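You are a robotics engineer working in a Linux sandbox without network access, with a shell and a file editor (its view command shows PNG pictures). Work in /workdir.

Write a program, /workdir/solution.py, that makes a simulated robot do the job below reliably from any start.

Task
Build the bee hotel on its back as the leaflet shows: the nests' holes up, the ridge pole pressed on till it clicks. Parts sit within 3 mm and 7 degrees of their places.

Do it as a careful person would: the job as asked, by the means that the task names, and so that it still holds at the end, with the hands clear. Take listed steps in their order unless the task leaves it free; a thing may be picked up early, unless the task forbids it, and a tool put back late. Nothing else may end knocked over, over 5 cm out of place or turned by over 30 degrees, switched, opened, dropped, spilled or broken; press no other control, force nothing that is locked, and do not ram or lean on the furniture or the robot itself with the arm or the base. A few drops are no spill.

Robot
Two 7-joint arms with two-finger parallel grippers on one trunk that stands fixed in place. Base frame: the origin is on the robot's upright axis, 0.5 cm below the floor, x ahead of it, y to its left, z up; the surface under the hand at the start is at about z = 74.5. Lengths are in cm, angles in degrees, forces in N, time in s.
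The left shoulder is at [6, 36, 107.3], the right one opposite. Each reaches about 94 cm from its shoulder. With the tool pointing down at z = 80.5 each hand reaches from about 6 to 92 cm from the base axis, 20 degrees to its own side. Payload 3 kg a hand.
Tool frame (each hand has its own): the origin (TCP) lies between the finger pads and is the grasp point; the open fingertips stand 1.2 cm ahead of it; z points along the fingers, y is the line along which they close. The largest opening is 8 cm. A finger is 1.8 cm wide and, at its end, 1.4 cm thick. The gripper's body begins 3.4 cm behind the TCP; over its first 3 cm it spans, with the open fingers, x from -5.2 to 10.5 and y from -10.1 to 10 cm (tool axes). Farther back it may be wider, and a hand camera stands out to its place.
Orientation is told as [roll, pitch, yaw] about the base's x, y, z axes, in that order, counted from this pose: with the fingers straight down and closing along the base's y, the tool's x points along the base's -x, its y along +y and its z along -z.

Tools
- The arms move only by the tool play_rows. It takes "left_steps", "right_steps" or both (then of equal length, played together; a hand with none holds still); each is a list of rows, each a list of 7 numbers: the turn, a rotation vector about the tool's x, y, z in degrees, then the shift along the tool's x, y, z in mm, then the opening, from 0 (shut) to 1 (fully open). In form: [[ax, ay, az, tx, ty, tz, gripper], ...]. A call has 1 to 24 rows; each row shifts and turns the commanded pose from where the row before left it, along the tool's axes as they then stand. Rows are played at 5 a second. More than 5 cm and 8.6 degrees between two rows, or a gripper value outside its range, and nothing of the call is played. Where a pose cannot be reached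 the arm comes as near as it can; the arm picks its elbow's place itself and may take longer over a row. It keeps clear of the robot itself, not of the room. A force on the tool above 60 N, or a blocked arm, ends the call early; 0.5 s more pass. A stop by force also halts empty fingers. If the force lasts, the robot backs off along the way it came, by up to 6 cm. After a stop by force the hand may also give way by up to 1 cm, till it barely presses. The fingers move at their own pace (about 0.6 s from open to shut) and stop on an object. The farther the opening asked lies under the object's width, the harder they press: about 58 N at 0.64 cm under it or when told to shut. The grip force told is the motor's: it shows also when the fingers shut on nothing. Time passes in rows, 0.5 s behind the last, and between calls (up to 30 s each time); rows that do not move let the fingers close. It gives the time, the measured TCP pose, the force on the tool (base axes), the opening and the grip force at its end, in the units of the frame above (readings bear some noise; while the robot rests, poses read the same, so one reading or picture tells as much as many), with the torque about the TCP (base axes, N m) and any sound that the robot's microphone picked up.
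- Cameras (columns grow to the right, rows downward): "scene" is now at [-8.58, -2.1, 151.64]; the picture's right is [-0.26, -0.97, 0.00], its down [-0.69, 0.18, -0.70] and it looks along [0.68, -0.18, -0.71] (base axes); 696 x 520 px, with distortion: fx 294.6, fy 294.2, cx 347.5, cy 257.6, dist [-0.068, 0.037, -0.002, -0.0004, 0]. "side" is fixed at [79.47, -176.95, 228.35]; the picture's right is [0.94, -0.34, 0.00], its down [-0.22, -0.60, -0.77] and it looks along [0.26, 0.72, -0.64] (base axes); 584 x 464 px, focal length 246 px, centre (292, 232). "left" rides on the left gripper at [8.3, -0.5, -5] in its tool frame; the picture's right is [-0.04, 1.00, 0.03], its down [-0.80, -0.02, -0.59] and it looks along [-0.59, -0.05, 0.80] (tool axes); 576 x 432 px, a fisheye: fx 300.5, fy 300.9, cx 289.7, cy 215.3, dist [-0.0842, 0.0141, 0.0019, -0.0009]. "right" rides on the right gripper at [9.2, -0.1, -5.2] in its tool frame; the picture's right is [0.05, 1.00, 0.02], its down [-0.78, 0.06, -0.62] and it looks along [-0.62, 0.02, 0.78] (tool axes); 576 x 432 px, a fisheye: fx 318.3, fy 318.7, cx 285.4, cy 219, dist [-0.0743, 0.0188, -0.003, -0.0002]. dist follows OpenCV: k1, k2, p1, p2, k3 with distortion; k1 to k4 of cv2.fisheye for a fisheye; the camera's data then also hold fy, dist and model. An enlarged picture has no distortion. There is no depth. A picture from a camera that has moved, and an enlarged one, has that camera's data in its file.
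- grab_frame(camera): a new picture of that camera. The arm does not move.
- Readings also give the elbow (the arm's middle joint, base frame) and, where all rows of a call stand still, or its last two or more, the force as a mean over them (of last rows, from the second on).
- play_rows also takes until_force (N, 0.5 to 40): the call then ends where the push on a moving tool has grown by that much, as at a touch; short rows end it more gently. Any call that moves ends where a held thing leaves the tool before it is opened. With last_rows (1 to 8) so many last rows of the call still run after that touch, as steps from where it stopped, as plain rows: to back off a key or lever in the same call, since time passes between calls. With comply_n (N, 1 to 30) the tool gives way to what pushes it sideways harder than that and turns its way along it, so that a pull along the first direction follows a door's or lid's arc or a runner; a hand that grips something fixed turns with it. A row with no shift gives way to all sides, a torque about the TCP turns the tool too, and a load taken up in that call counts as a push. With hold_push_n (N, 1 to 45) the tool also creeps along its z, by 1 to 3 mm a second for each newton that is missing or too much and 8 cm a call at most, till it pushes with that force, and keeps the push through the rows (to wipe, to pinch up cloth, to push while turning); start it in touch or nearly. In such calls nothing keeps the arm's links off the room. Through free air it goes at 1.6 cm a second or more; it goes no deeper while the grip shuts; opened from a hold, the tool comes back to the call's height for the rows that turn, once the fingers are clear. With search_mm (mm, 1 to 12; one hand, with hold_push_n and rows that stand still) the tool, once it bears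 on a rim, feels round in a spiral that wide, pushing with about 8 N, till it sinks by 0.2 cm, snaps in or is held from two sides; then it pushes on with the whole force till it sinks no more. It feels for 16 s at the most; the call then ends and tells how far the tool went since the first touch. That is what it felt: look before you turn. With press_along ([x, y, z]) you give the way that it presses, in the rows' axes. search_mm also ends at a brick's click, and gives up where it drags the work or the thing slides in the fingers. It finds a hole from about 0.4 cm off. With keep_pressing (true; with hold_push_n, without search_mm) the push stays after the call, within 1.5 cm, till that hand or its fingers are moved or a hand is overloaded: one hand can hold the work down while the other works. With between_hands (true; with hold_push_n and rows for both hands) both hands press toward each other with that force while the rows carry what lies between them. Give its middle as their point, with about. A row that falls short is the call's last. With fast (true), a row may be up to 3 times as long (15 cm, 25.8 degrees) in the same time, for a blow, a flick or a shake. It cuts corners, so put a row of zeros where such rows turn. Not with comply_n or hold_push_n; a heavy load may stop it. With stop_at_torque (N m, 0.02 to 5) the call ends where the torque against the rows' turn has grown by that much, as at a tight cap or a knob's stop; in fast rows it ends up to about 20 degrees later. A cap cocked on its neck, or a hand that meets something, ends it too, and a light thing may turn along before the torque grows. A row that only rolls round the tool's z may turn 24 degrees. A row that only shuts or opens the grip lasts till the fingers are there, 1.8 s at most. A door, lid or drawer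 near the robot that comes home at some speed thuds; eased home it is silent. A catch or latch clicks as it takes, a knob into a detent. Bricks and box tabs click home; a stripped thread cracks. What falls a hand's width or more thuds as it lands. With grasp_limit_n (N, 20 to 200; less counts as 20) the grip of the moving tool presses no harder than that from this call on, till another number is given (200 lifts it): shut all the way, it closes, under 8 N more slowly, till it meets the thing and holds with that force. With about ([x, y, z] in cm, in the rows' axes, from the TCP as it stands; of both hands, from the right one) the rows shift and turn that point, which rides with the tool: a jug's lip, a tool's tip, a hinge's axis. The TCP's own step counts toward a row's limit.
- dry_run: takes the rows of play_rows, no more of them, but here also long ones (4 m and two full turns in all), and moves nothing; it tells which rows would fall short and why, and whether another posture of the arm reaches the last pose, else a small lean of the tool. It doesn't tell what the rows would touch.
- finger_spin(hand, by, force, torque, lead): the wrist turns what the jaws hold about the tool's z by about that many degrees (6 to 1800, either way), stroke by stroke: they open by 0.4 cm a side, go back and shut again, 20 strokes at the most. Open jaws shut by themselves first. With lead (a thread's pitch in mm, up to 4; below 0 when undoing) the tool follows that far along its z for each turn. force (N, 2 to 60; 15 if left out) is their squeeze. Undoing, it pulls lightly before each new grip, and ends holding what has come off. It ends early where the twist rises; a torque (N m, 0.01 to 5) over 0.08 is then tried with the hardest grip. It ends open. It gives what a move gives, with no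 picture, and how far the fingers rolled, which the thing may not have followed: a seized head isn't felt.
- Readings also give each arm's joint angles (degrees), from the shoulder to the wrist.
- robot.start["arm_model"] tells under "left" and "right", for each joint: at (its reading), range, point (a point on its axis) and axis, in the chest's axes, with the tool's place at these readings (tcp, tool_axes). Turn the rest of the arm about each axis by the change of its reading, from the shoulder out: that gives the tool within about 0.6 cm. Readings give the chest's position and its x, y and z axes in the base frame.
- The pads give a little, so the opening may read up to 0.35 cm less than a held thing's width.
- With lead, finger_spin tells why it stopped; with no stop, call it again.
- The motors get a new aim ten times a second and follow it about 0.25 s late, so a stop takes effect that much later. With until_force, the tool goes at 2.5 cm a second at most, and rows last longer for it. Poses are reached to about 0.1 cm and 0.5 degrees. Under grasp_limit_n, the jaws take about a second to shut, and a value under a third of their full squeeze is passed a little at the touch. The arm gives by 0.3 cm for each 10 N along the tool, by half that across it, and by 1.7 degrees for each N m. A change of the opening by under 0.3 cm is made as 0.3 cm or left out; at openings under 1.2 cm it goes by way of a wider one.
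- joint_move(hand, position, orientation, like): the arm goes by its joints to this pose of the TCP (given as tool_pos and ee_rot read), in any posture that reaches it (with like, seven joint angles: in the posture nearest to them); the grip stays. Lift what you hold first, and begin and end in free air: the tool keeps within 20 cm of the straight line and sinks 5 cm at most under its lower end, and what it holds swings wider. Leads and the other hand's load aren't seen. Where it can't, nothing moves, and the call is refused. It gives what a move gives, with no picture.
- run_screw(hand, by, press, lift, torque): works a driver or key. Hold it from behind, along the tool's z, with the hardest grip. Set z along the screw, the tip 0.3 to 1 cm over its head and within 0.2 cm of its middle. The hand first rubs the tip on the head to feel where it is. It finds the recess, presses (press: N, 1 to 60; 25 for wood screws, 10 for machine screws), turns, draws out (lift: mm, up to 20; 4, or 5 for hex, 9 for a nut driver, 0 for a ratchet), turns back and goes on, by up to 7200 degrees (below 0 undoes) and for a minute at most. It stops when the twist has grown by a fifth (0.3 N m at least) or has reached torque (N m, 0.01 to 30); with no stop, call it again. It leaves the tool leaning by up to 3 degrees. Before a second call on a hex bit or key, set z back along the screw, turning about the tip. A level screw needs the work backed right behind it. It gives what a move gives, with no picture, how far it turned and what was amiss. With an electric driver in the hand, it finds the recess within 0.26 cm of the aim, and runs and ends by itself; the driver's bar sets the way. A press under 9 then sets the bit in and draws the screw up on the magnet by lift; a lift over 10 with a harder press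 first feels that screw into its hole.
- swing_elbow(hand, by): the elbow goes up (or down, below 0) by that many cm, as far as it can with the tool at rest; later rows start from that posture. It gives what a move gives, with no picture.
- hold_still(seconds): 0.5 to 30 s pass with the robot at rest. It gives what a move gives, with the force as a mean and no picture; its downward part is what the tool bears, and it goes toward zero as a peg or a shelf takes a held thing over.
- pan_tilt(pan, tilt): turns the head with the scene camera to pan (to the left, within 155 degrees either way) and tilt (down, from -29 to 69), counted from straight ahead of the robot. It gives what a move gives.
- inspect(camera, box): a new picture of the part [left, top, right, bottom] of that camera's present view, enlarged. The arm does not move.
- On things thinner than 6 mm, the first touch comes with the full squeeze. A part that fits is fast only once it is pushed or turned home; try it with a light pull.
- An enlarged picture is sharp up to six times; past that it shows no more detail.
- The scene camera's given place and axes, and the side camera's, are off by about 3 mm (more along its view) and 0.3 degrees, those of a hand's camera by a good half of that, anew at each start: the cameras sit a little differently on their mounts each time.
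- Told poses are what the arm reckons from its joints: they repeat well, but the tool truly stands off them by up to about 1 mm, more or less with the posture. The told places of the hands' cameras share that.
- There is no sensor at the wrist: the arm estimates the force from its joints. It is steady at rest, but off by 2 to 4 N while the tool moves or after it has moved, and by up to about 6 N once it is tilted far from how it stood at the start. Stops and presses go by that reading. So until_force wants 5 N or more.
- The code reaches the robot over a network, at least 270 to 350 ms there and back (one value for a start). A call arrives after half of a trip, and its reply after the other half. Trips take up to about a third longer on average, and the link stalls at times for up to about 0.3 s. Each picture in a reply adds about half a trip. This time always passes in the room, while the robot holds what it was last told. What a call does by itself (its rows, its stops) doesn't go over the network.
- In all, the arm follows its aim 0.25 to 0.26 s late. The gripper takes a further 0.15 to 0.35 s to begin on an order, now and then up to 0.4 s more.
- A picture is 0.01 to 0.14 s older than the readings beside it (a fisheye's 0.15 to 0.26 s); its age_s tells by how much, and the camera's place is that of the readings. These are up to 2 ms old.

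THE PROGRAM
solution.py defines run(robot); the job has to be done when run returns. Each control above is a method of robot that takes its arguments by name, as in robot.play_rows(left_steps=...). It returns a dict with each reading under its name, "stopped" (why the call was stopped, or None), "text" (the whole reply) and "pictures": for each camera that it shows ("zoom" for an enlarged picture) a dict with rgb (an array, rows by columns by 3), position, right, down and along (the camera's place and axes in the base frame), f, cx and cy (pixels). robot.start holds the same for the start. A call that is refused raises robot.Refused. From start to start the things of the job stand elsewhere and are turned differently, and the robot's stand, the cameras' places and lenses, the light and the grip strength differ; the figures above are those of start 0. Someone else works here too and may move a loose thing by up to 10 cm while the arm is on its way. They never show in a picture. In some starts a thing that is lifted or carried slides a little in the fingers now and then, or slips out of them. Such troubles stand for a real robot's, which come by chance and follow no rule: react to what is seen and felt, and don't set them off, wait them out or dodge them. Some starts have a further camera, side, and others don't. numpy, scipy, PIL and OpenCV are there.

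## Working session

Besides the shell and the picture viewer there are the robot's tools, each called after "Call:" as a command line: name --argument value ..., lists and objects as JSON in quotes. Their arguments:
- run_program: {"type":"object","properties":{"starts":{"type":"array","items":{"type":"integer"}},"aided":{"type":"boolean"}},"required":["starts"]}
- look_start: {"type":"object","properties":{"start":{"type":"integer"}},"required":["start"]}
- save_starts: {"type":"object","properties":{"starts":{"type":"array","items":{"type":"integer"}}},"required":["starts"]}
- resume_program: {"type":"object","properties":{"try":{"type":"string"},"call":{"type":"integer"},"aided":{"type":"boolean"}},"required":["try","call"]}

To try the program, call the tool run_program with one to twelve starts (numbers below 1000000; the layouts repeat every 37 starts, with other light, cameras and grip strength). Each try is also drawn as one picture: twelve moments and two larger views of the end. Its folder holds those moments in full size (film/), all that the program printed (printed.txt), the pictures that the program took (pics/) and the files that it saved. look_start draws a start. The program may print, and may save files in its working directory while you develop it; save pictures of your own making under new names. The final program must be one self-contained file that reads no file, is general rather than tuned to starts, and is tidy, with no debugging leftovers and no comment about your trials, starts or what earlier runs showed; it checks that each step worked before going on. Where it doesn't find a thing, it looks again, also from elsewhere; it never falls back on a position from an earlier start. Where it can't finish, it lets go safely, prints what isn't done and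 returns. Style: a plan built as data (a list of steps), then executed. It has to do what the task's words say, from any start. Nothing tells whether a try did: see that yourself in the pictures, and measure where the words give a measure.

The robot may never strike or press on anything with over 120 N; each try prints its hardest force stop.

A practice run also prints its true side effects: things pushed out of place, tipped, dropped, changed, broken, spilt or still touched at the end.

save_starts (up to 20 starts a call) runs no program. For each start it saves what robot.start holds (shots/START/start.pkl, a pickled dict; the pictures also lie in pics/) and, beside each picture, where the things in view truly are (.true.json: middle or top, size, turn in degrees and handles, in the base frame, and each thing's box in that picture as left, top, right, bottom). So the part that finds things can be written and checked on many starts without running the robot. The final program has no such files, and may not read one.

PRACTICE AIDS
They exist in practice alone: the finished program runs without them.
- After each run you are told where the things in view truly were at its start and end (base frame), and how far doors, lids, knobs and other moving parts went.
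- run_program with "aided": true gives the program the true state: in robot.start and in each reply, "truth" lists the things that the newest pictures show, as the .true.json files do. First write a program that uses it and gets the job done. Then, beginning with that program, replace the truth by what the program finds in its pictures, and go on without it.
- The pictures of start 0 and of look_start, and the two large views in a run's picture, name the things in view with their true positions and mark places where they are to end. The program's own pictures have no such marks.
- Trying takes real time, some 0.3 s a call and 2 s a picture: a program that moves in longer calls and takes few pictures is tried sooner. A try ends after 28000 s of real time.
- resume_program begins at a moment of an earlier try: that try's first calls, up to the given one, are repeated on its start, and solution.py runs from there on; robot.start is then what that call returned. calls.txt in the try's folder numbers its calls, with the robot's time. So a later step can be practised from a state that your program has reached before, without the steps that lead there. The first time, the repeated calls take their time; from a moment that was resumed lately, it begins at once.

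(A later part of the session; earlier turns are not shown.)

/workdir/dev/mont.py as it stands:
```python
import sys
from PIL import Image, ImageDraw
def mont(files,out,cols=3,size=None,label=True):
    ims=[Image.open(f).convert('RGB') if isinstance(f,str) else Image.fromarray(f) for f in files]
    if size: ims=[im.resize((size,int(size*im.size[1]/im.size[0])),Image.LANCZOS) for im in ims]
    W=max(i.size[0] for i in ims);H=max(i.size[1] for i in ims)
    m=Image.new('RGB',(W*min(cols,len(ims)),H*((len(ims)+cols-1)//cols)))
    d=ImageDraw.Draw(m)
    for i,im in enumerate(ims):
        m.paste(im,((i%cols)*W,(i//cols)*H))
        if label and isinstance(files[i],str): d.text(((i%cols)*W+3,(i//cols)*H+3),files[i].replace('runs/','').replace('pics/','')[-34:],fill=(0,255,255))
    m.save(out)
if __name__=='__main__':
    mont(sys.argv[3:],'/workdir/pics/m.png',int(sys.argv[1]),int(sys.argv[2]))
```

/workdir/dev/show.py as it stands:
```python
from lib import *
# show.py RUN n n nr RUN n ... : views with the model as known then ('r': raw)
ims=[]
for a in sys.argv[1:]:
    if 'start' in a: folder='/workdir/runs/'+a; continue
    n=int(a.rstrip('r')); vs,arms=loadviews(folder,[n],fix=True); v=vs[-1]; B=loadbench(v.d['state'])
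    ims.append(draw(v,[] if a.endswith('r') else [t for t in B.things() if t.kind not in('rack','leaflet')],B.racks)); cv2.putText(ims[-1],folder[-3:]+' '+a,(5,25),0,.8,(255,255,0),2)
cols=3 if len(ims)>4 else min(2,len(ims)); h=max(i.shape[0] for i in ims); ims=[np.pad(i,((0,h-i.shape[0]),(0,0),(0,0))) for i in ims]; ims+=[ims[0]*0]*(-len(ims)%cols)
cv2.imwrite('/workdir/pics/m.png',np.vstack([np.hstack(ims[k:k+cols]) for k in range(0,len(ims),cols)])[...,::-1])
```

```bash
cd /workdir && grep -v settled runs/017_start148/log.txt | sed -n 1,60p | cut -c1-230; cd dev && python show.py 017_start148 32 33 34 35 36 38
```

```text
[ 109|  86] gauge right (68.08 -27.36 74.52|yaw 99.6 tilt 0.1) 1.0079 [-0.04 -0.08 -0.02] [ 0.1 -0.1  0.2]
[ 202|  86] survey done; missing {}
[ 231|  86] drag None
[ 264| 139] gauge left (68.08 -27.31 74.49|yaw 99.7 tilt 0.1) 1.0056 [ 0.05 -0.01 -0.01] [-0.1  0.2  0. ]
[ 264| 139] STEP [0] white divider
[ 264| 139]   hop [54.06  0.95 77.54] ('seat', 'right', 'cost 0.0 short 0.00', 'pitch 0', '(0.00 2.40 1.40|yaw 0.0 tilt 0.0)')
[ 275| 155]   refit white divider v27 [-0.07 -0.01  0.1 ] [-0.2 -0.4 -0.3] [0.85 0.97 0.96] 112
[ 278| 160]     play r 11 {'until_force': 8.0} (54.05 0.85 79.18|yaw 68.9 tilt 0.7) F [ 0.4  1.3 -0.1] open 2.04  
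[ 280| 163]     play r 0  (53.98 0.99 79.14|yaw 68.9 tilt 0.6) F [ 0.4  1.1 -0.7] open 0.52  
[ 282| 164]   hop [54.03  0.98 80.11] ('seat', 'right', 'cost 0.0 short 0.00', 'pitch 0', '(0.00 2.40 1.40|yaw 0.0 tilt 0.0)')
[ 289| 168]   refit white divider v28 [ 0.07 -0.01  0.  ] [-0.1 -0.   0.2] [0.89 0.82 0.65] 90
[ 290| 168]   refit shell v28 [ 0.02 -0.02  0.09] [-0.  -0.  -0.2] [0.75 0.98 0.89] 426
[ 293| 172]     play r 8 {'until_force': 8.0} (65.68 -27.65 84.68|yaw 99.9 tilt 0.1) F [-0.3  1.   0.3] open 0.52  
[ 295| 172]   refit white divider v29 [-0.    0.   -0.02] [ 0. -0. -0.] [0.88 0.86 0.65] 90
[ 295| 172]   refit shell v29 [-0.02  0.01  0.09] [-0. -0. -0.] [0.79 0.97 0.86] 438
[ 301| 177]     play r 8 {'until_force': 6} (65.67 -27.66 83.36|yaw 99.9 tilt 0.1) F [-0.7  1.6 -0.2] open 0.52  
[ 305| 181]     play r 13 {'until_force': 12} (65.69 -27.63 79.70|yaw 99.8 tilt 0.2) F [0.4 0.5 3.4] open 0.52  
[ 305| 181]   let go at (0.01 2.41 1.43|yaw 0.1 tilt 0.1) F [0.4 0.5 3.4]
[ 307| 183]     play r 0  (65.72 -27.64 79.51|yaw 99.8 tilt 0.1) F [0.5 1.4 0.2] open 1.22  
[ 311| 185]   refit shell v30 [0.   0.01 0.1 ] [-0. -0.  0.] [0.8  0.97 0.89] 455
[ 311| 185]   refit white divider v30 [-0.   -0.03  0.01] [-0.4  0.  -0.2] [0.84 1.   0.88] 115
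[ 311| 185]   proud 0.02
[ 311| 185] STEP [1] white divider
[ 311| 185]   hop [49.96  1.58 77.54] ('seat', 'right', 'cost 0.0 short 0.00', 'pitch -0', '(0.00 -2.40 1.40|yaw 0.0 tilt 0.0)')
[ 316| 190]   refit white divider v31 [-0.02  0.02  0.02] [-0.2 -0.5  0. ] [0.69 0.89 0.76] 81
[ 320| 194]     play r 12 {'until_force': 8.0} (49.93 1.59 79.01|yaw 68.9 tilt 0.4) F [-0.5  2.3  0. ] open 2.04  
[ 321| 196]     play r 0  (49.94 1.59 79.03|yaw 68.9 tilt 0.4) F [-0.5  2.2  0.4] open 0.55  
[ 325| 198]   hop [49.93  1.54 80.03] ('seat', 'right', 'cost 0.0 short 0.00', 'pitch 0', '(0.00 -2.40 1.40|yaw 0.0 tilt 0.0)')
[ 333| 202]   refit white divider v32 [ 0.   -0.01 -0.01] [ 0.1 -0.   0.1] [0.71 0.75 0.65] 92
[ 333| 202]   refit shell v32 [0.01 0.02 0.09] [-0.  -0.   0.1] [0.82 1.   0.9 ] 400
[ 338| 206]     play r 8 {'until_force': 8.0} (70.45 -26.87 84.64|yaw 99.8 tilt 0.4) F [-0.5  0.4  0.5] open 0.55  
[ 340| 206]   refit white divider v33 [ 0.    0.02 -0.02] [ 0.1 -0.   0.1] [0.73 0.75 0.65] 90
[ 340| 206]   refit shell v33 [-0.03  0.02  0.08] [-0.  -0.  -0.1] [0.81 1.   0.81] 407
[ 346| 210]     play r 7 {'until_force': 6} (70.46 -26.89 83.94|yaw 100.0 tilt 0.8) F [-0.8  0.7 -0.8] open 0.55 TOUCH 
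[ 360| 217]     play r 5 {'hold_push_n': 9, 'search_mm': 3} (70.50 -27.42 81.59|yaw 100.3 tilt 8.8) F [ 1.4  1.8 -0.5] open 0.55 it sank and bears again, or is held from two sides {'the right tool went since the first touch': [-0.
[ 362| 219]     play r 8 {'until_force': 12} (70.61 -27.39 81.60|yaw 100.3 tilt 8.8) F [0.1 0.7 0. ] open 0.55 TOUCH 
[ 393| 236]     play r 5 {'hold_push_n': 15, 'search_mm': 2} (70.42 -27.54 81.57|yaw 101.8 tilt 8.7) F [4.  0.5 6.4] open 0.55  {'the right tool went since the first touch': [-0.16, -0.13, -0.02]}
[ 422| 253]     play r 5 {'hold_push_n': 30, 'search_mm': 2} (70.31 -27.45 81.60|yaw 101.1 tilt 8.9) F [-0.7 -4.4  7.5] open 0.55  {'the right tool went since the first touch': [-0.12, 0.09, 0.02]}
[ 422| 253] !! build v33 Setback the white divider stuck on its way down
[ 422| 253] !!! RECOVER Setback the white divider stuck on its way down
[ 425| 254]     play l 0  (34.05 58.06 112.99|yaw -0.3 tilt 0.1) F [ 0.3  0.4 -0.4] open 7.99  
[ 427| 256]     play r 0  (70.35 -27.42 81.61|yaw 101.1 tilt 8.9) F [-0.8 -3.5  7. ] open 0.55  
[ 430| 258] STEP [1] white divider
[ 430| 258]   hop [ 70.18 -26.87  86.69] ('seat', 'right', 'cost 0.7 short 0.00', 'pitch -9', '(0.00 -2.40 1.40|yaw 180.0 tilt 0.0)')
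[ 443| 266]   refit white divider v34 [-0.34 -0.07 -0.41] [-0.7 -8.1 -0.3] [0.82 0.68 0.66] 97
[ 443| 266] !! build v34 Setback the white divider slid in the fingers
[ 443| 266] !!! RECOVER Setback the white divider slid in the fingers
[ 444| 268]     play l 0  (34.08 58.07 112.98|yaw -0.3 tilt 0.1) F [ 0.8  0.5 -0.3] open 7.99  
[ 446| 269]     play r 0  (70.45 -26.88 88.17|yaw -79.9 tilt 0.1) F [-0.6  1.  -1.5] open 0.55  
[ 448| 271] STEP [1] white divider
[ 448| 271]   hop [ 70.49 -27.43  90.43] ('seat', 'right', 'cost 0.0 short 0.00', 'pitch 0', '(0.00 -2.40 1.40|yaw 0.0 tilt 0.0)')
[ 459| 279]   refit white divider v35 [ 0.01 -0.01  0.03] [-0.  0. -0.] [0.89 0.75 0.66] 76
[ 459| 279]   refit shell v35 [-0.3   0.08  0.1 ] [-0. -0.  0.] [0.8  0.98 0.86] 426
[ 463| 283]     play r 8 {'until_force': 8.0} (70.06 -27.18 84.29|yaw 100.1 tilt 8.0) F [-0.3 -0.4  0.3] open 0.55  
[ 465| 283]   refit white divider v36 [0.01 0.   0.  ] [-0.   0.   0.1] [0.85 0.75 0.66] 76
[ 465| 283]   refit shell v36 [-0.03 -0.01  0.09] [-0. -0. -0.] [0.81 0.98 0.83] 366
[ 470| 287]     play r 7 {'until_force': 6} (70.23 -27.19 83.78|yaw 99.7 tilt 8.0) F [ 0.9 -0.8  0.3] open 0.55 TOUCH 
[ 477| 292]     play r 5 {'hold_push_n': 9, 'search_mm': 3} (70.27 -27.61 82.11|yaw 99.8 tilt 0.9) F [ 0.7  0.9 -0.6] open 0.55 it sank and bears again, or is held from two sides {'the right tool went since the first touch': [0.03
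[ 479| 293]     play r 11 {'until_force': 12} (70.33 -27.63 82.04|yaw 99.7 tilt 1.4) F [-0.1  0.  -0.9] open 0.55 TOUCH 
[ 505| 310]     play r 5 {'hold_push_n': 15, 'search_mm': 2} (70.27 -27.79 81.64|yaw 100.0 tilt 2.7) F [-0.6 -1.3  7.2] open 0.55  {'the right tool went since the first touch': [-0.06, -0.14, -0.4]}
```

View /workdir/pics/m.png

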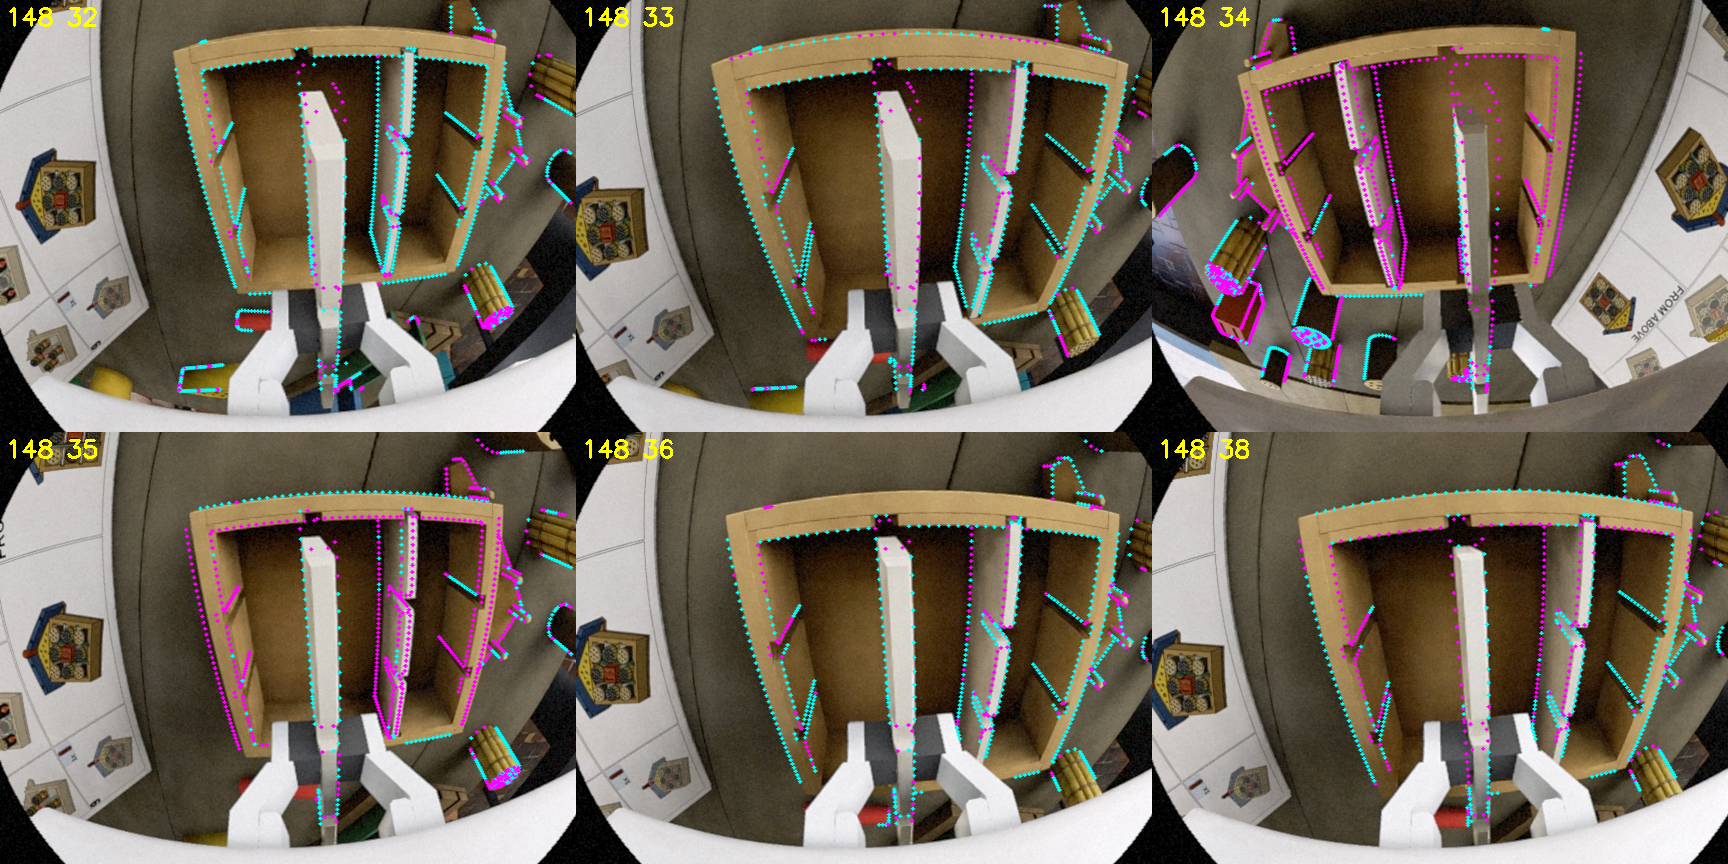

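```bash
cd /workdir && cd dev && python show.py 017_start155 39 39r 50 61 017_start158 88 89 90 90r
```

```text
(no output)
```

View /workdir/pics/m.png

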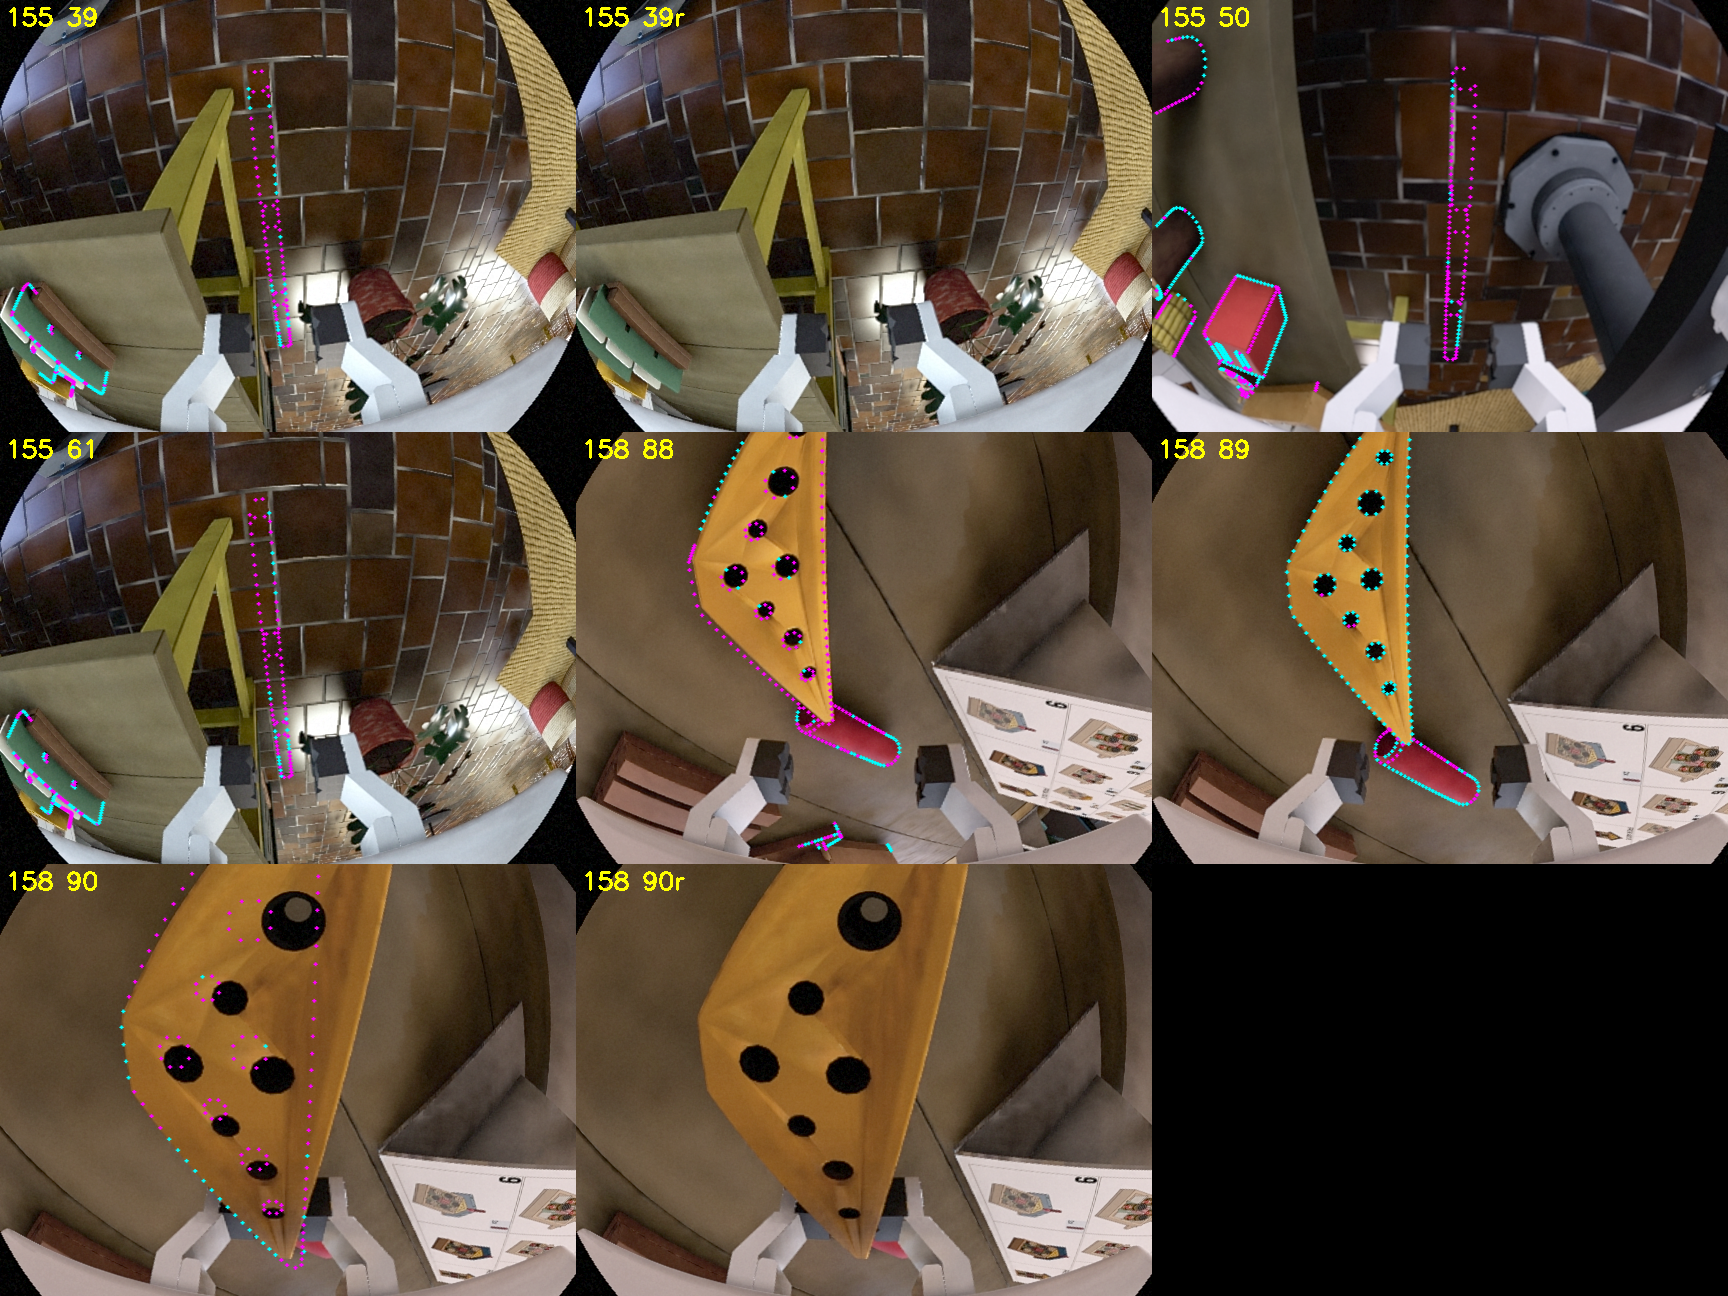

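```bash
cd /workdir && cat dev/lib.py && grep -v settled runs/017_start155/log.txt | head -12 | cut -c1-200; cd dev && python show.py 017_start155 4 5 6 7 8 9
```

```text
import glob,json,sys,time,os,pickle,types
sys.path.insert(0,'/workdir/dev')
from mont import mont
for _f in sorted(glob.glob('/workdir/src/[a-y]_*.py')): exec(compile(open(_f).read(),_f,'exec'))
np.set_printoptions(precision=2,suppress=True,linewidth=160)
class FakeArm:
    def __init__(s): s.lens_fix=np.eye(4)
class NoHand:
    def hides(s,e,p): return np.zeros(len(p),bool)
def oldview(png,arm):
    c=json.load(open(png[:-4]+'.json')); c['rgb']=cv2.imread(png)[...,::-1].copy()
    told=pose(c['position'],np.column_stack([c[k] for k in ('right','down','along')]))
    told[:3,:3]=Rotation.from_matrix(told[:3,:3]).as_matrix()
    v=View(c,arm,told@pose((0,0,-60)),8.); v.name=png; return v
def truth(s):
    seen={}
    for f in glob.glob(f'/workdir/shots/{s%37}/pics/*.true.json'):
        for t in json.load(open(f))['things']: seen[(t['name'],tuple(t['centre']))]=t
    return list(seen.values())
def nearest(view,px,n,w):
    o,c=view.crossings(px,n,w); i=np.arange(len(px)),(c*np.exp(-(o/w)**2)).argmax(1); return o[i],c[i]
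def draw(view,things,others=(),k=1,crop=False,gamma=.7):
    im=(255*(np.asarray(view.picture['rgb'])/255.)**gamma).astype('uint8')
    im=cv2.resize(im,None,fx=k,fy=k,interpolation=cv2.INTER_CUBIC); al=[]
    for t in things:
        p,px,n,_=view.edges(t,[o for o in [*things,*others] if o is not t])
        if not len(p): continue
        off,cl=nearest(view,px,n,3)
        for q,o,c in zip(px,off,cl):
            cv2.circle(im,tuple(np.round(((q+.5)*k-.5)*16).astype(int).tolist()),22,(0,255,255) if abs(o)<1.2 and c>.4 else (255,0,255),-1,cv2.LINE_AA,4)
        al.append(px)
    if crop and al:
        a=np.vstack(al)*k; c=(a.min(0)+a.max(0))/2; r=np.ptp(a,axis=0).max()/2+12*k
        im=cv2.getRectSubPix(im,(int(2*r),int(2*r)),tuple(map(float,c)))
    return im
def desc(T): return '(%.2f %.2f %.2f | yaw %.1f tilt %.1f)'%(*T[:3,3],heading(T[:3,0]),np.degrees(np.arccos(np.clip(T[2,2],-1,1))))

class OffArm(Arm):
    def __init__(s,side):
        s.side=side; s.sign=1 if side=='left' else -1; s.shoulder=np.array([6,36*s.sign,107.3]); s.lens_fix=np.eye(4); s.asked=8.; s.load=None; s.mishaps=[]
def loadviews(folder,numbers=None,fix=False):
    arms={h:OffArm(h) for h in ('left','right')}; out=[]
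    fs=sorted(glob.glob(folder+'/**/v[0-9][0-9][0-9].pkl',recursive=True))
    for f in fs:
        n=int(f[-7:-4])
        if numbers is not None and n not in numbers and n>1: continue
        d=pickle.load(open(f,'rb')); d['picture']['rgb']=cv2.imdecode(d['picture']['rgb'],1); a=arms[d['side']]
        v=View(d['picture'],a,d['tool'],d['opening']); v.number=n; v.tag=d['tag']; v.d=d
        if not hasattr(a,'sight'): a.sight=v
        if fix: a.lens_fix=d['lens_fix']
        if numbers is None or n in numbers: out.append(v)
    return out,arms

def loadbench(st,B=None):
    B=B or Bench(); mk=lambda t: Thing(t[0],B.shapes[t[0]],t[1],t[2]) if t else None
    B.table=st['table']; B.shell=mk(st['shell']); B.leaflet=mk(st['leaflet']); B.parts=[]; B.footprints=st['footprints']
    B.racks=[Thing('rack',B.cheeks['roof board' if t[3]<10 else 'white divider'],t[1],t[2]) for t in st['racks']]
    for t in st['parts']:
        p=mk(t); p.seat=t[4]; p.rack=B.racks[t[5]] if t[5] is not None else None; B.parts.append(p)
    return B
[ 102|  86] gauge right (64.57 -11.84 73.27|yaw -92.4 tilt 0.1) 0.995 [-0.1  -0.19 -0.1 ] [ 0.  -0.1 -0. ]
[ 202|  86] survey done; missing {}
[ 256|  86] drag ('(64.57 -11.84 73.27|yaw -92.4 tilt 0.1)', '(58.57 -9.84 73.27|yaw -62.4 tilt 0.1)', 'right', [])
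[ 279| 125]   refit shell v25 [ 0.09  0.06 -0.01] [0.  0.  0.1] [0.82 0.98 0.92] 246
[ 281| 130]     play r 12 {'until_force': 8.0} (64.43 -19.31 78.22|yaw -2.8 tilt 0.2) F [-0.1 -0.4 -1.4] open 2.55  
[ 283| 132]     play r 0  (64.40 -19.31 78.23|yaw -2.5 tilt 0.2) F [-0.9 -0.9 -1.5] open 1.19  
[ 288| 135]     play r 5 {'until_force': 25} (62.01 -16.46 78.19|yaw 27.2 tilt 0.1) F [-0.9  0.1 -1.2] open 1.19  
[ 288| 135]   let go at (0.00 0.00 0.00|yaw -0.0 tilt 0.0) F [-0.9  0.1 -1.2]
[ 289| 137]     play r 0  (62.04 -16.44 78.22|yaw 27.2 tilt 0.1) F [-2.4  0.2 -1.3] open 2.68  
[ 293| 140]   refit shell v26 [ 0.06  0.08 -0.03] [ 0.   0.  -0.1] [0.85 1.   0.98] 357
[ 333| 179] gauge left (58.58 -9.95 73.19|yaw -62.8 tilt 0.0) 0.9928 [0.12 0.07 0.  ] [ 0.1 -0.1  0.3]
[ 333| 179] STEP [0] white divider
```

View /workdir/pics/m.png

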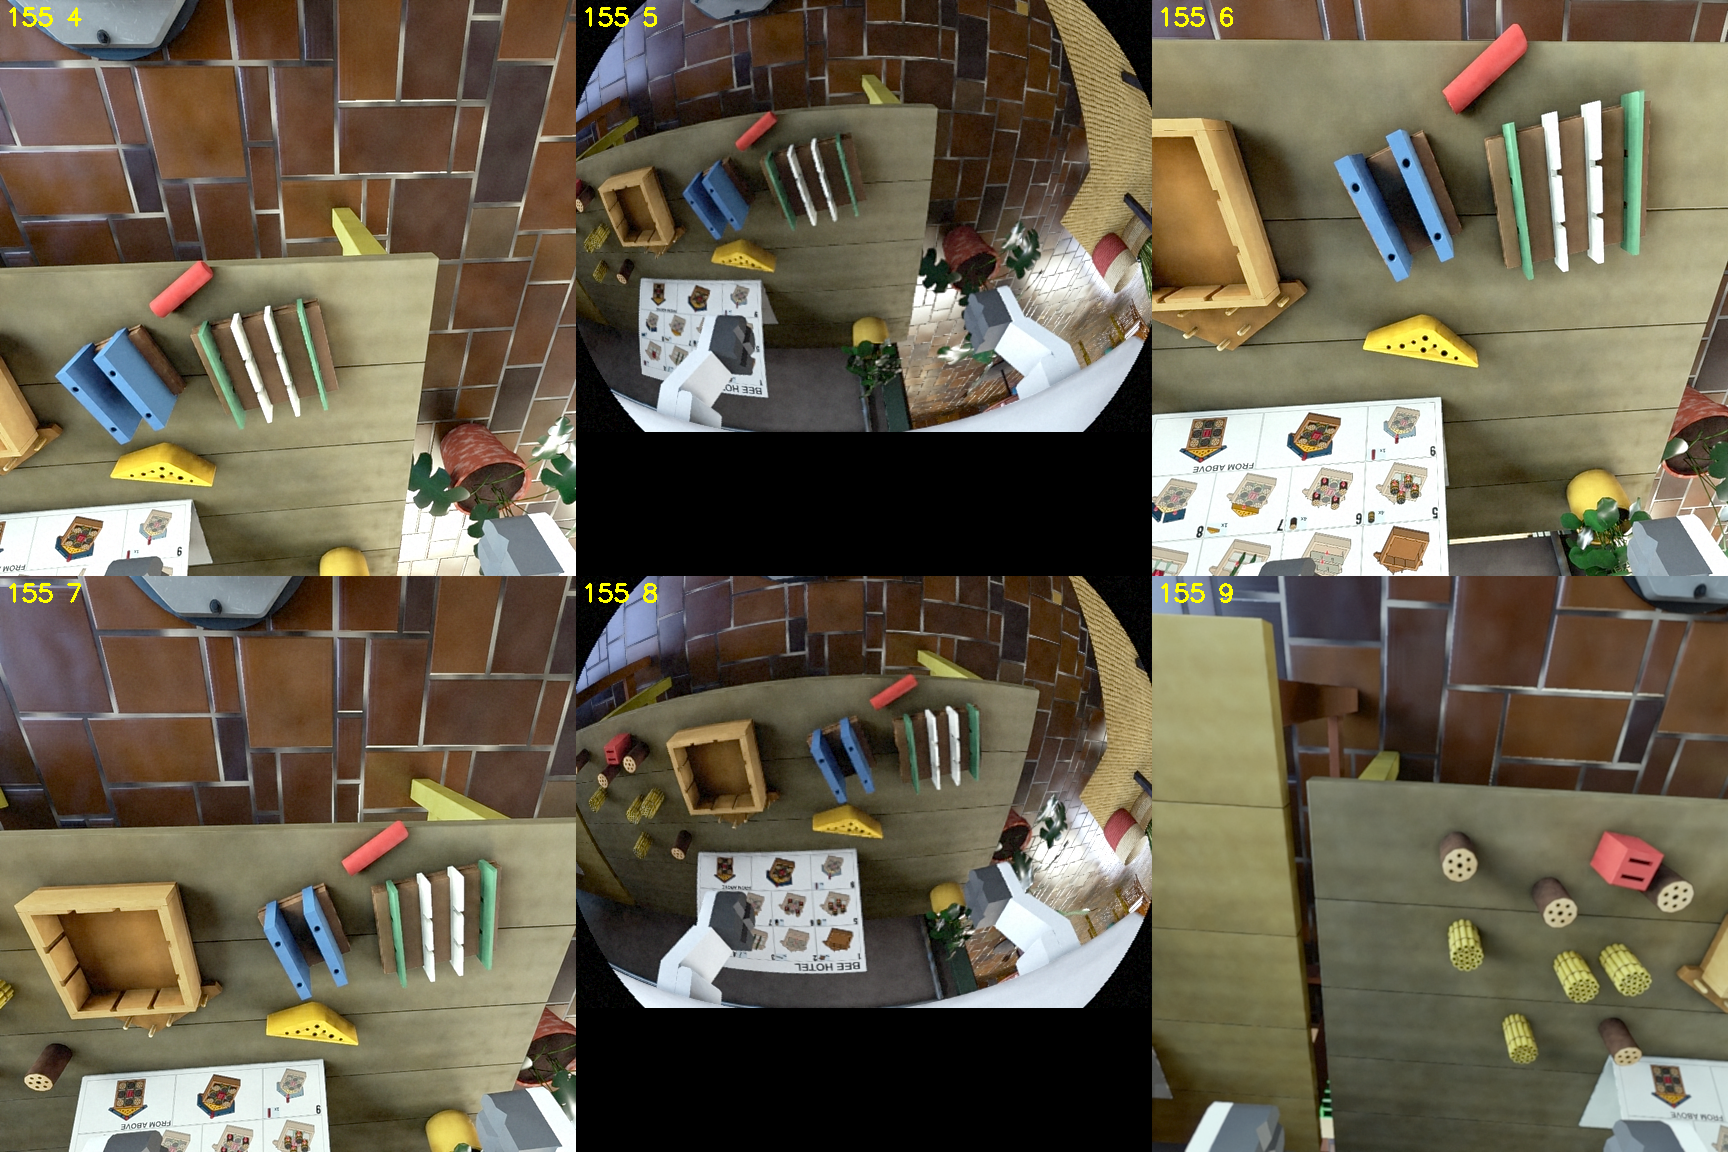

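```bash
cd /workdir && grep -v settled runs/017_start153/log.txt | awk -F'[][|]' '$3>=396 && $3<=640' | grep -v "play . 0 " | cut -c1-170 | head -70; grep "!!" runs/017_start150/log.txt runs/017_start151/log.txt | cut -c1-200; grep heard runs/017_start15[01]/log.txt | cut -c1-250
```

```text
[ 556| 398]     play r 11 {'until_force': 8.0} (75.61 -13.12 79.79|yaw 143.7 tilt 0.1) F [ 0.6 -0.4  0.2] open 5.25  
[ 561| 402]   hop [ 75.62 -13.12  79.61] ('seat', 'right', 'cost 0.5 short 0.35', 'pitch -0', '(4.80 0.00 1.40|yaw 15.0 tilt 0.0)')
[ 563| 402] !! build v54 Lost the cane bundle slipped out of the fingers
[ 563| 402] !!! RECOVER Lost the cane bundle slipped out of the fingers
[ 611| 450] survey done; missing {}
[ 611| 450] STEP [5] cane bundle
[ 612| 450]   hop [ 75.99 -13.39  77.37] ('seat', 'right', 'cost 0.5 short 0.35', 'pitch 0', '(4.80 0.00 1.40|yaw 15.0 tilt 0.0)')
[ 619| 461]   refit cane bundle v65 [-0.1   0.15 -0.  ] [-0.  -0.  -0.7] [0.96 0.86 1.  ] 190
[ 622| 465]     play r 11 {'until_force': 8.0} (75.89 -13.10 80.00|yaw 145.5 tilt 0.1) F [-0.1  0.3  2.3] open 5.29  
[ 627| 470]   hop [ 75.88 -13.29  79.89] ('seat', 'right', 'cost 0.5 short 0.35', 'pitch -0', '(4.80 0.00 1.40|yaw 15.0 tilt 0.0)')
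[ 634| 475]   refit cane bundle v66 [-0.07 -0.05 -0.04] [0.1 0.2 0. ] [0.95 0.94 0.98] 181
[ 634| 475]   refit shell v66 [0.06 0.17 0.04] [-0.   0.   0.2] [0.73 0.87 0.66] 378
[ 638| 479]     play r 8 {'until_force': 8.0} (57.72 -0.54 86.19|yaw 47.4 tilt 0.4) F [ 1.2 -1.2  1.9] open 3.77  
[ 640| 479]   refit cane bundle v67 [-0.    0.01 -0.04] [-0.1  0.2  0. ] [0.96 0.94 0.98] 186
[ 640| 479]   refit shell v67 [0.01 0.02 0.06] [-0. -0. -0.] [0.74 0.83 0.64] 311
[ 647| 487]     play r 7 {'until_force': 6} (57.73 -0.62 84.97|yaw 47.9 tilt 0.6) F [1.2 0.8 0.4] open 3.77  
[ 651| 491]     play r 12 {'until_force': 12} (57.74 -0.59 81.57|yaw 47.9 tilt 0.6) F [ 1.  -0.2  0.7] open 3.74  
[ 651| 491]   let go at (4.74 0.07 1.65|yaw 15.1 tilt 0.2) F [ 1.  -0.2  0.7]
[ 656| 494]   refit shell v68 [-0.   -0.02  0.03] [-0.  0. -0.] [0.76 0.78 0.69] 368
[ 657| 494] !! refit v68 Lost the cane bundle is not where it should be
[ 657| 494] !!! RECOVER Lost the cane bundle is not where it should be
[ 698| 542] survey done; missing {}
[ 698| 542] STEP [5] cane bundle
[ 702| 548]   refit shell v79 [ 0.16 -0.09  0.04] [-0.   0.  -0.3] [0.75 0.82 0.73] 407
[ 704| 548] !! refit v79 Lost the cane bundle is not where it should be
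[ 704| 548] !!! RECOVER Lost the cane bundle is not where it should be
[ 746| 595] survey done; missing {}
[ 746| 595] STEP [5] cane bundle
[ 750| 601]   refit shell v90 [ 0.02 -0.17 -0.34] [-0.   0.  -0.4] [0.66 0.86 0.66] 403
[ 751| 601]   refit cane bundle v90 [ 0.02 -0.01 -0.2 ] [-0.1 -0.7  9. ] [0.89 0.93 0.61] 170
[ 751| 601]   proud -0.17
[ 751| 601] STEP [6] cane bundle
[ 751| 601]   hop [ 85.61 -27.24  77.07] ('seat', 'right', 'cost 1.8 short 0.70', 'pitch -12', '(0.00 4.80 1.40|yaw -90.0 tilt 0.0)')
[ 755| 606]   refit cane bundle v91 [ 0.04 -0.29 -0.08] [ 0.   0.  -1.3] [0.98 0.94 1.  ] 190
[ 757| 610]     play r 12 {'until_force': 8.0} (85.69 -27.48 79.42|yaw 19.9 tilt 12.0) F [1.2 0.2 1.9] open 5.22  
[ 762| 614]   hop [ 85.69 -27.5   79.51] ('seat', 'right', 'cost 1.0 short 0.70', 'pitch -12', '(0.00 4.80 1.40|yaw -90.0 tilt 0.0)')
[ 773| 621]   refit cane bundle v92 [ 0.17 -0.03  0.2 ] [ 0.1 -0.5 -0.9] [0.78 0.98 0.98] 175
[ 773| 621]   refit shell v92 [-0.07 -0.01 -0.28] [-0.   0.   0.1] [0.86 0.98 0.55] 391
[ 777| 625]     play r 8 {'until_force': 8.0} (62.97 3.02 85.97|yaw 151.8 tilt 11.4) F [ 1.3 -0.4  0.8] open 3.74  
[ 778| 625]   refit cane bundle v93 [-0.07  0.02  0.04] [-0.1 -0.4 -0.4] [0.81 0.99 0.97] 186
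[ 778| 625]   refit shell v93 [-0.05 -0.   -0.31] [-0.  0. -0.] [0.83 1.   0.49] 353
[ 785| 631]     play r 7 {'until_force': 6} (63.03 3.03 84.85|yaw 151.8 tilt 11.3) F [ 2.2 -1.8  1. ] open 3.74  
[ 792| 635]     play r 11 {'until_force': 12} (63.01 3.03 81.81|yaw 151.7 tilt 11.4) F [ 1.3 -0.8  0.2] open 3.74  
[ 792| 635]   let go at (-0.04 4.67 2.06|yaw -89.7 tilt 0.3) F [ 1.3 -0.8  0.2]
[ 797| 639]   refit shell v94 [ 0.02 -0.01 -0.3 ] [-0. -0.  0.] [0.81 0.93 0.57] 396
[ 797| 639]   refit cane bundle v94 [-0.04  0.06 -0.04] [-0.1 -0.1 -0.1] [0.86 0.91 0.61] 172
[ 797| 639]   proud -0.04
[ 797| 639] STEP [7] cane bundle
[ 797| 639]   hop [ 59.9  -39.71  77.07] ('seat', 'right', 'cost 0.5 short 0.35', 'pitch -0', '(-4.80 0.00 1.40|yaw 75.0 tilt 0.0)')
runs/017_start150/log.txt:[ 623| 418] !! build v57 Setback the cane bundle slid in the fingers
runs/017_start150/log.txt:[ 623| 418] !!! RECOVER Setback the cane bundle slid in the fingers
runs/017_start150/log.txt:[ 769| 551] !! build v69 Lost the cane bundle slipped out of the fingers
runs/017_start150/log.txt:[ 769| 551] !!! RECOVER Lost the cane bundle slipped out of the fingers
runs/017_start150/log.txt:[1036| 807] !! build v99 Lost the drilled log slipped out of the fingers
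runs/017_start150/log.txt:[1036| 807] !!! RECOVER Lost the drilled log slipped out of the fingers
runs/017_start151/log.txt:[ 691| 480] !! build v54 Setback the green divider stuck on its way down
runs/017_start151/log.txt:[ 691| 480] !!! RECOVER Setback the green divider stuck on its way down
runs/017_start151/log.txt:[ 711| 492] !! build v55 Setback the green divider slid in the fingers
runs/017_start151/log.txt:[ 711| 492] !!! RECOVER Setback the green divider slid in the fingers
runs/017_start151/log.txt:[1315|1011] !! build v105 Setback the roof board did not find its way in
runs/017_start151/log.txt:[1315|1011] !!! RECOVER Setback the roof board did not find its way in
runs/017_start150/log.txt:[1483|1205]     play r 5 {'hold_push_n': 35} (60.83 -11.66 84.23|yaw -6.2 tilt 0.2) F [-8.7 -6.5 34.1] open 0.0  {'heard': 'snap'}
runs/017_start151/log.txt:[1516|1151]     play r 5 {'hold_push_n': 35} (49.60 -9.60 85.91|yaw 108.8 tilt 0.2) F [-10.4  -4.2  34.7] open 0.0  {'heard': 'snap'}
```

```bash
cd /workdir/dev && python show.py 017_start153 54 66 67 68 68r 79 119 119r 130
```

```text
(no output)
```

View /workdir/pics/m.png

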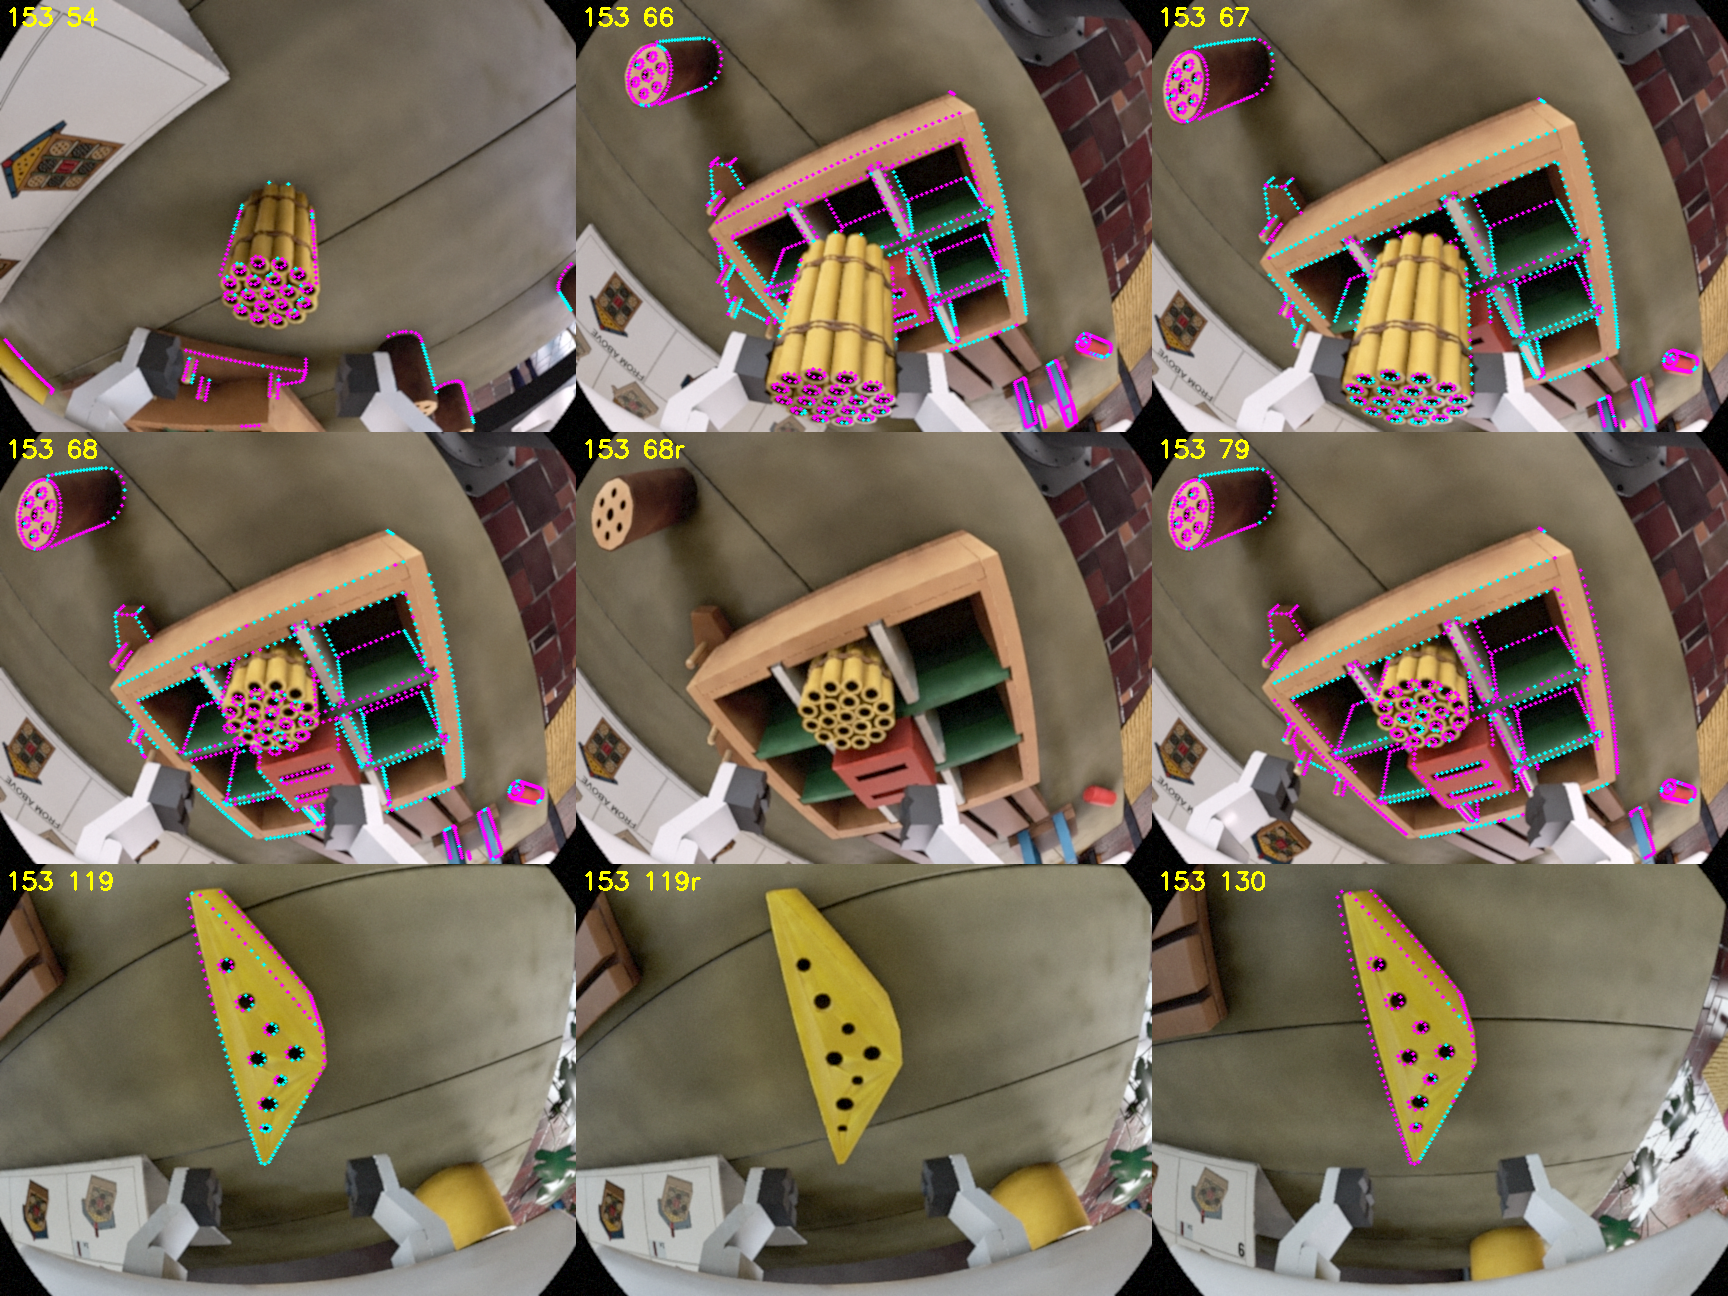

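```bash
cd /workdir && ls runs/017_start153 | grep -v "^v[0-9]" ; cat runs/017_start153/printed.txt | tail -40 | cut -c1-260; grep "refit shell\|gauge" runs/017_start153/log.txt | cut -c1-120 | awk 'NR%3==0'
```

```text
bench.pkl
calls.txt
film
film.png
log.txt
pics
printed.txt
solution.py
Stopped, as the gable block is not where it should be. Not built in: gable block, roof board, roof board, ridge pole.
[ 282| 143]   refit shell v25 [0.05 0.05 0.04] [ 0.   0.  -0.1] [0.69 0.92 1.  ] 373
[ 353| 213]   refit shell v36 [-0.01  0.   -0.18] [ 0.  -0.   0.1] [0.8  0.83 0.85] 406
[ 394| 248]   refit shell v40 [ 0.02  0.02 -0.22] [0. 0. 0.] [0.76 0.85 0.87] 441
[ 438| 290]   refit shell v44 [-0.02 -0.    0.07] [-0. -0. -0.] [0.86 0.92 0.68] 388
[ 483| 334]   refit shell v48 [-0.02  0.01 -0.15] [0.  0.  0.1] [0.86 0.97 0.58] 312
[ 534| 377]   refit shell v52 [-0.01  0.04  0.11] [-0. -0. -0.] [0.7  0.96 0.63] 360
[ 640| 479]   refit shell v67 [0.01 0.02 0.06] [-0. -0. -0.] [0.74 0.83 0.64] 311
[ 750| 601]   refit shell v90 [ 0.02 -0.17 -0.34] [-0.   0.  -0.4] [0.66 0.86 0.66] 403
[ 797| 639]   refit shell v94 [ 0.02 -0.01 -0.3 ] [-0. -0.  0.] [0.81 0.93 0.57] 396
[ 842| 679]   refit shell v98 [ 0.   -0.04 -0.35] [-0.  0. -0.] [0.84 0.86 0.51] 299
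[ 884| 718]   refit shell v102 [-0.02 -0.   -0.3 ] [-0. -0.  0.] [0.65 0.83 0.49] 241
[ 926| 763]   refit shell v106 [-0.02 -0.03 -0.19] [0. 0. 0.] [0.73 0.91 0.68] 253
[ 964| 800]   refit shell v110 [ 0.   -0.01 -0.2 ] [ 0. -0. -0.] [0.94 0.89 0.13] 148
[1006| 842]   refit shell v114 [ 0.   -0.01  0.03] [-0. -0.  0.] [0.72 1.   0.64] 309
[1050| 882]   refit shell v118 [0.02 0.01 0.04] [ 0.   0.  -0.2] [0.7  1.   0.13] 156
```

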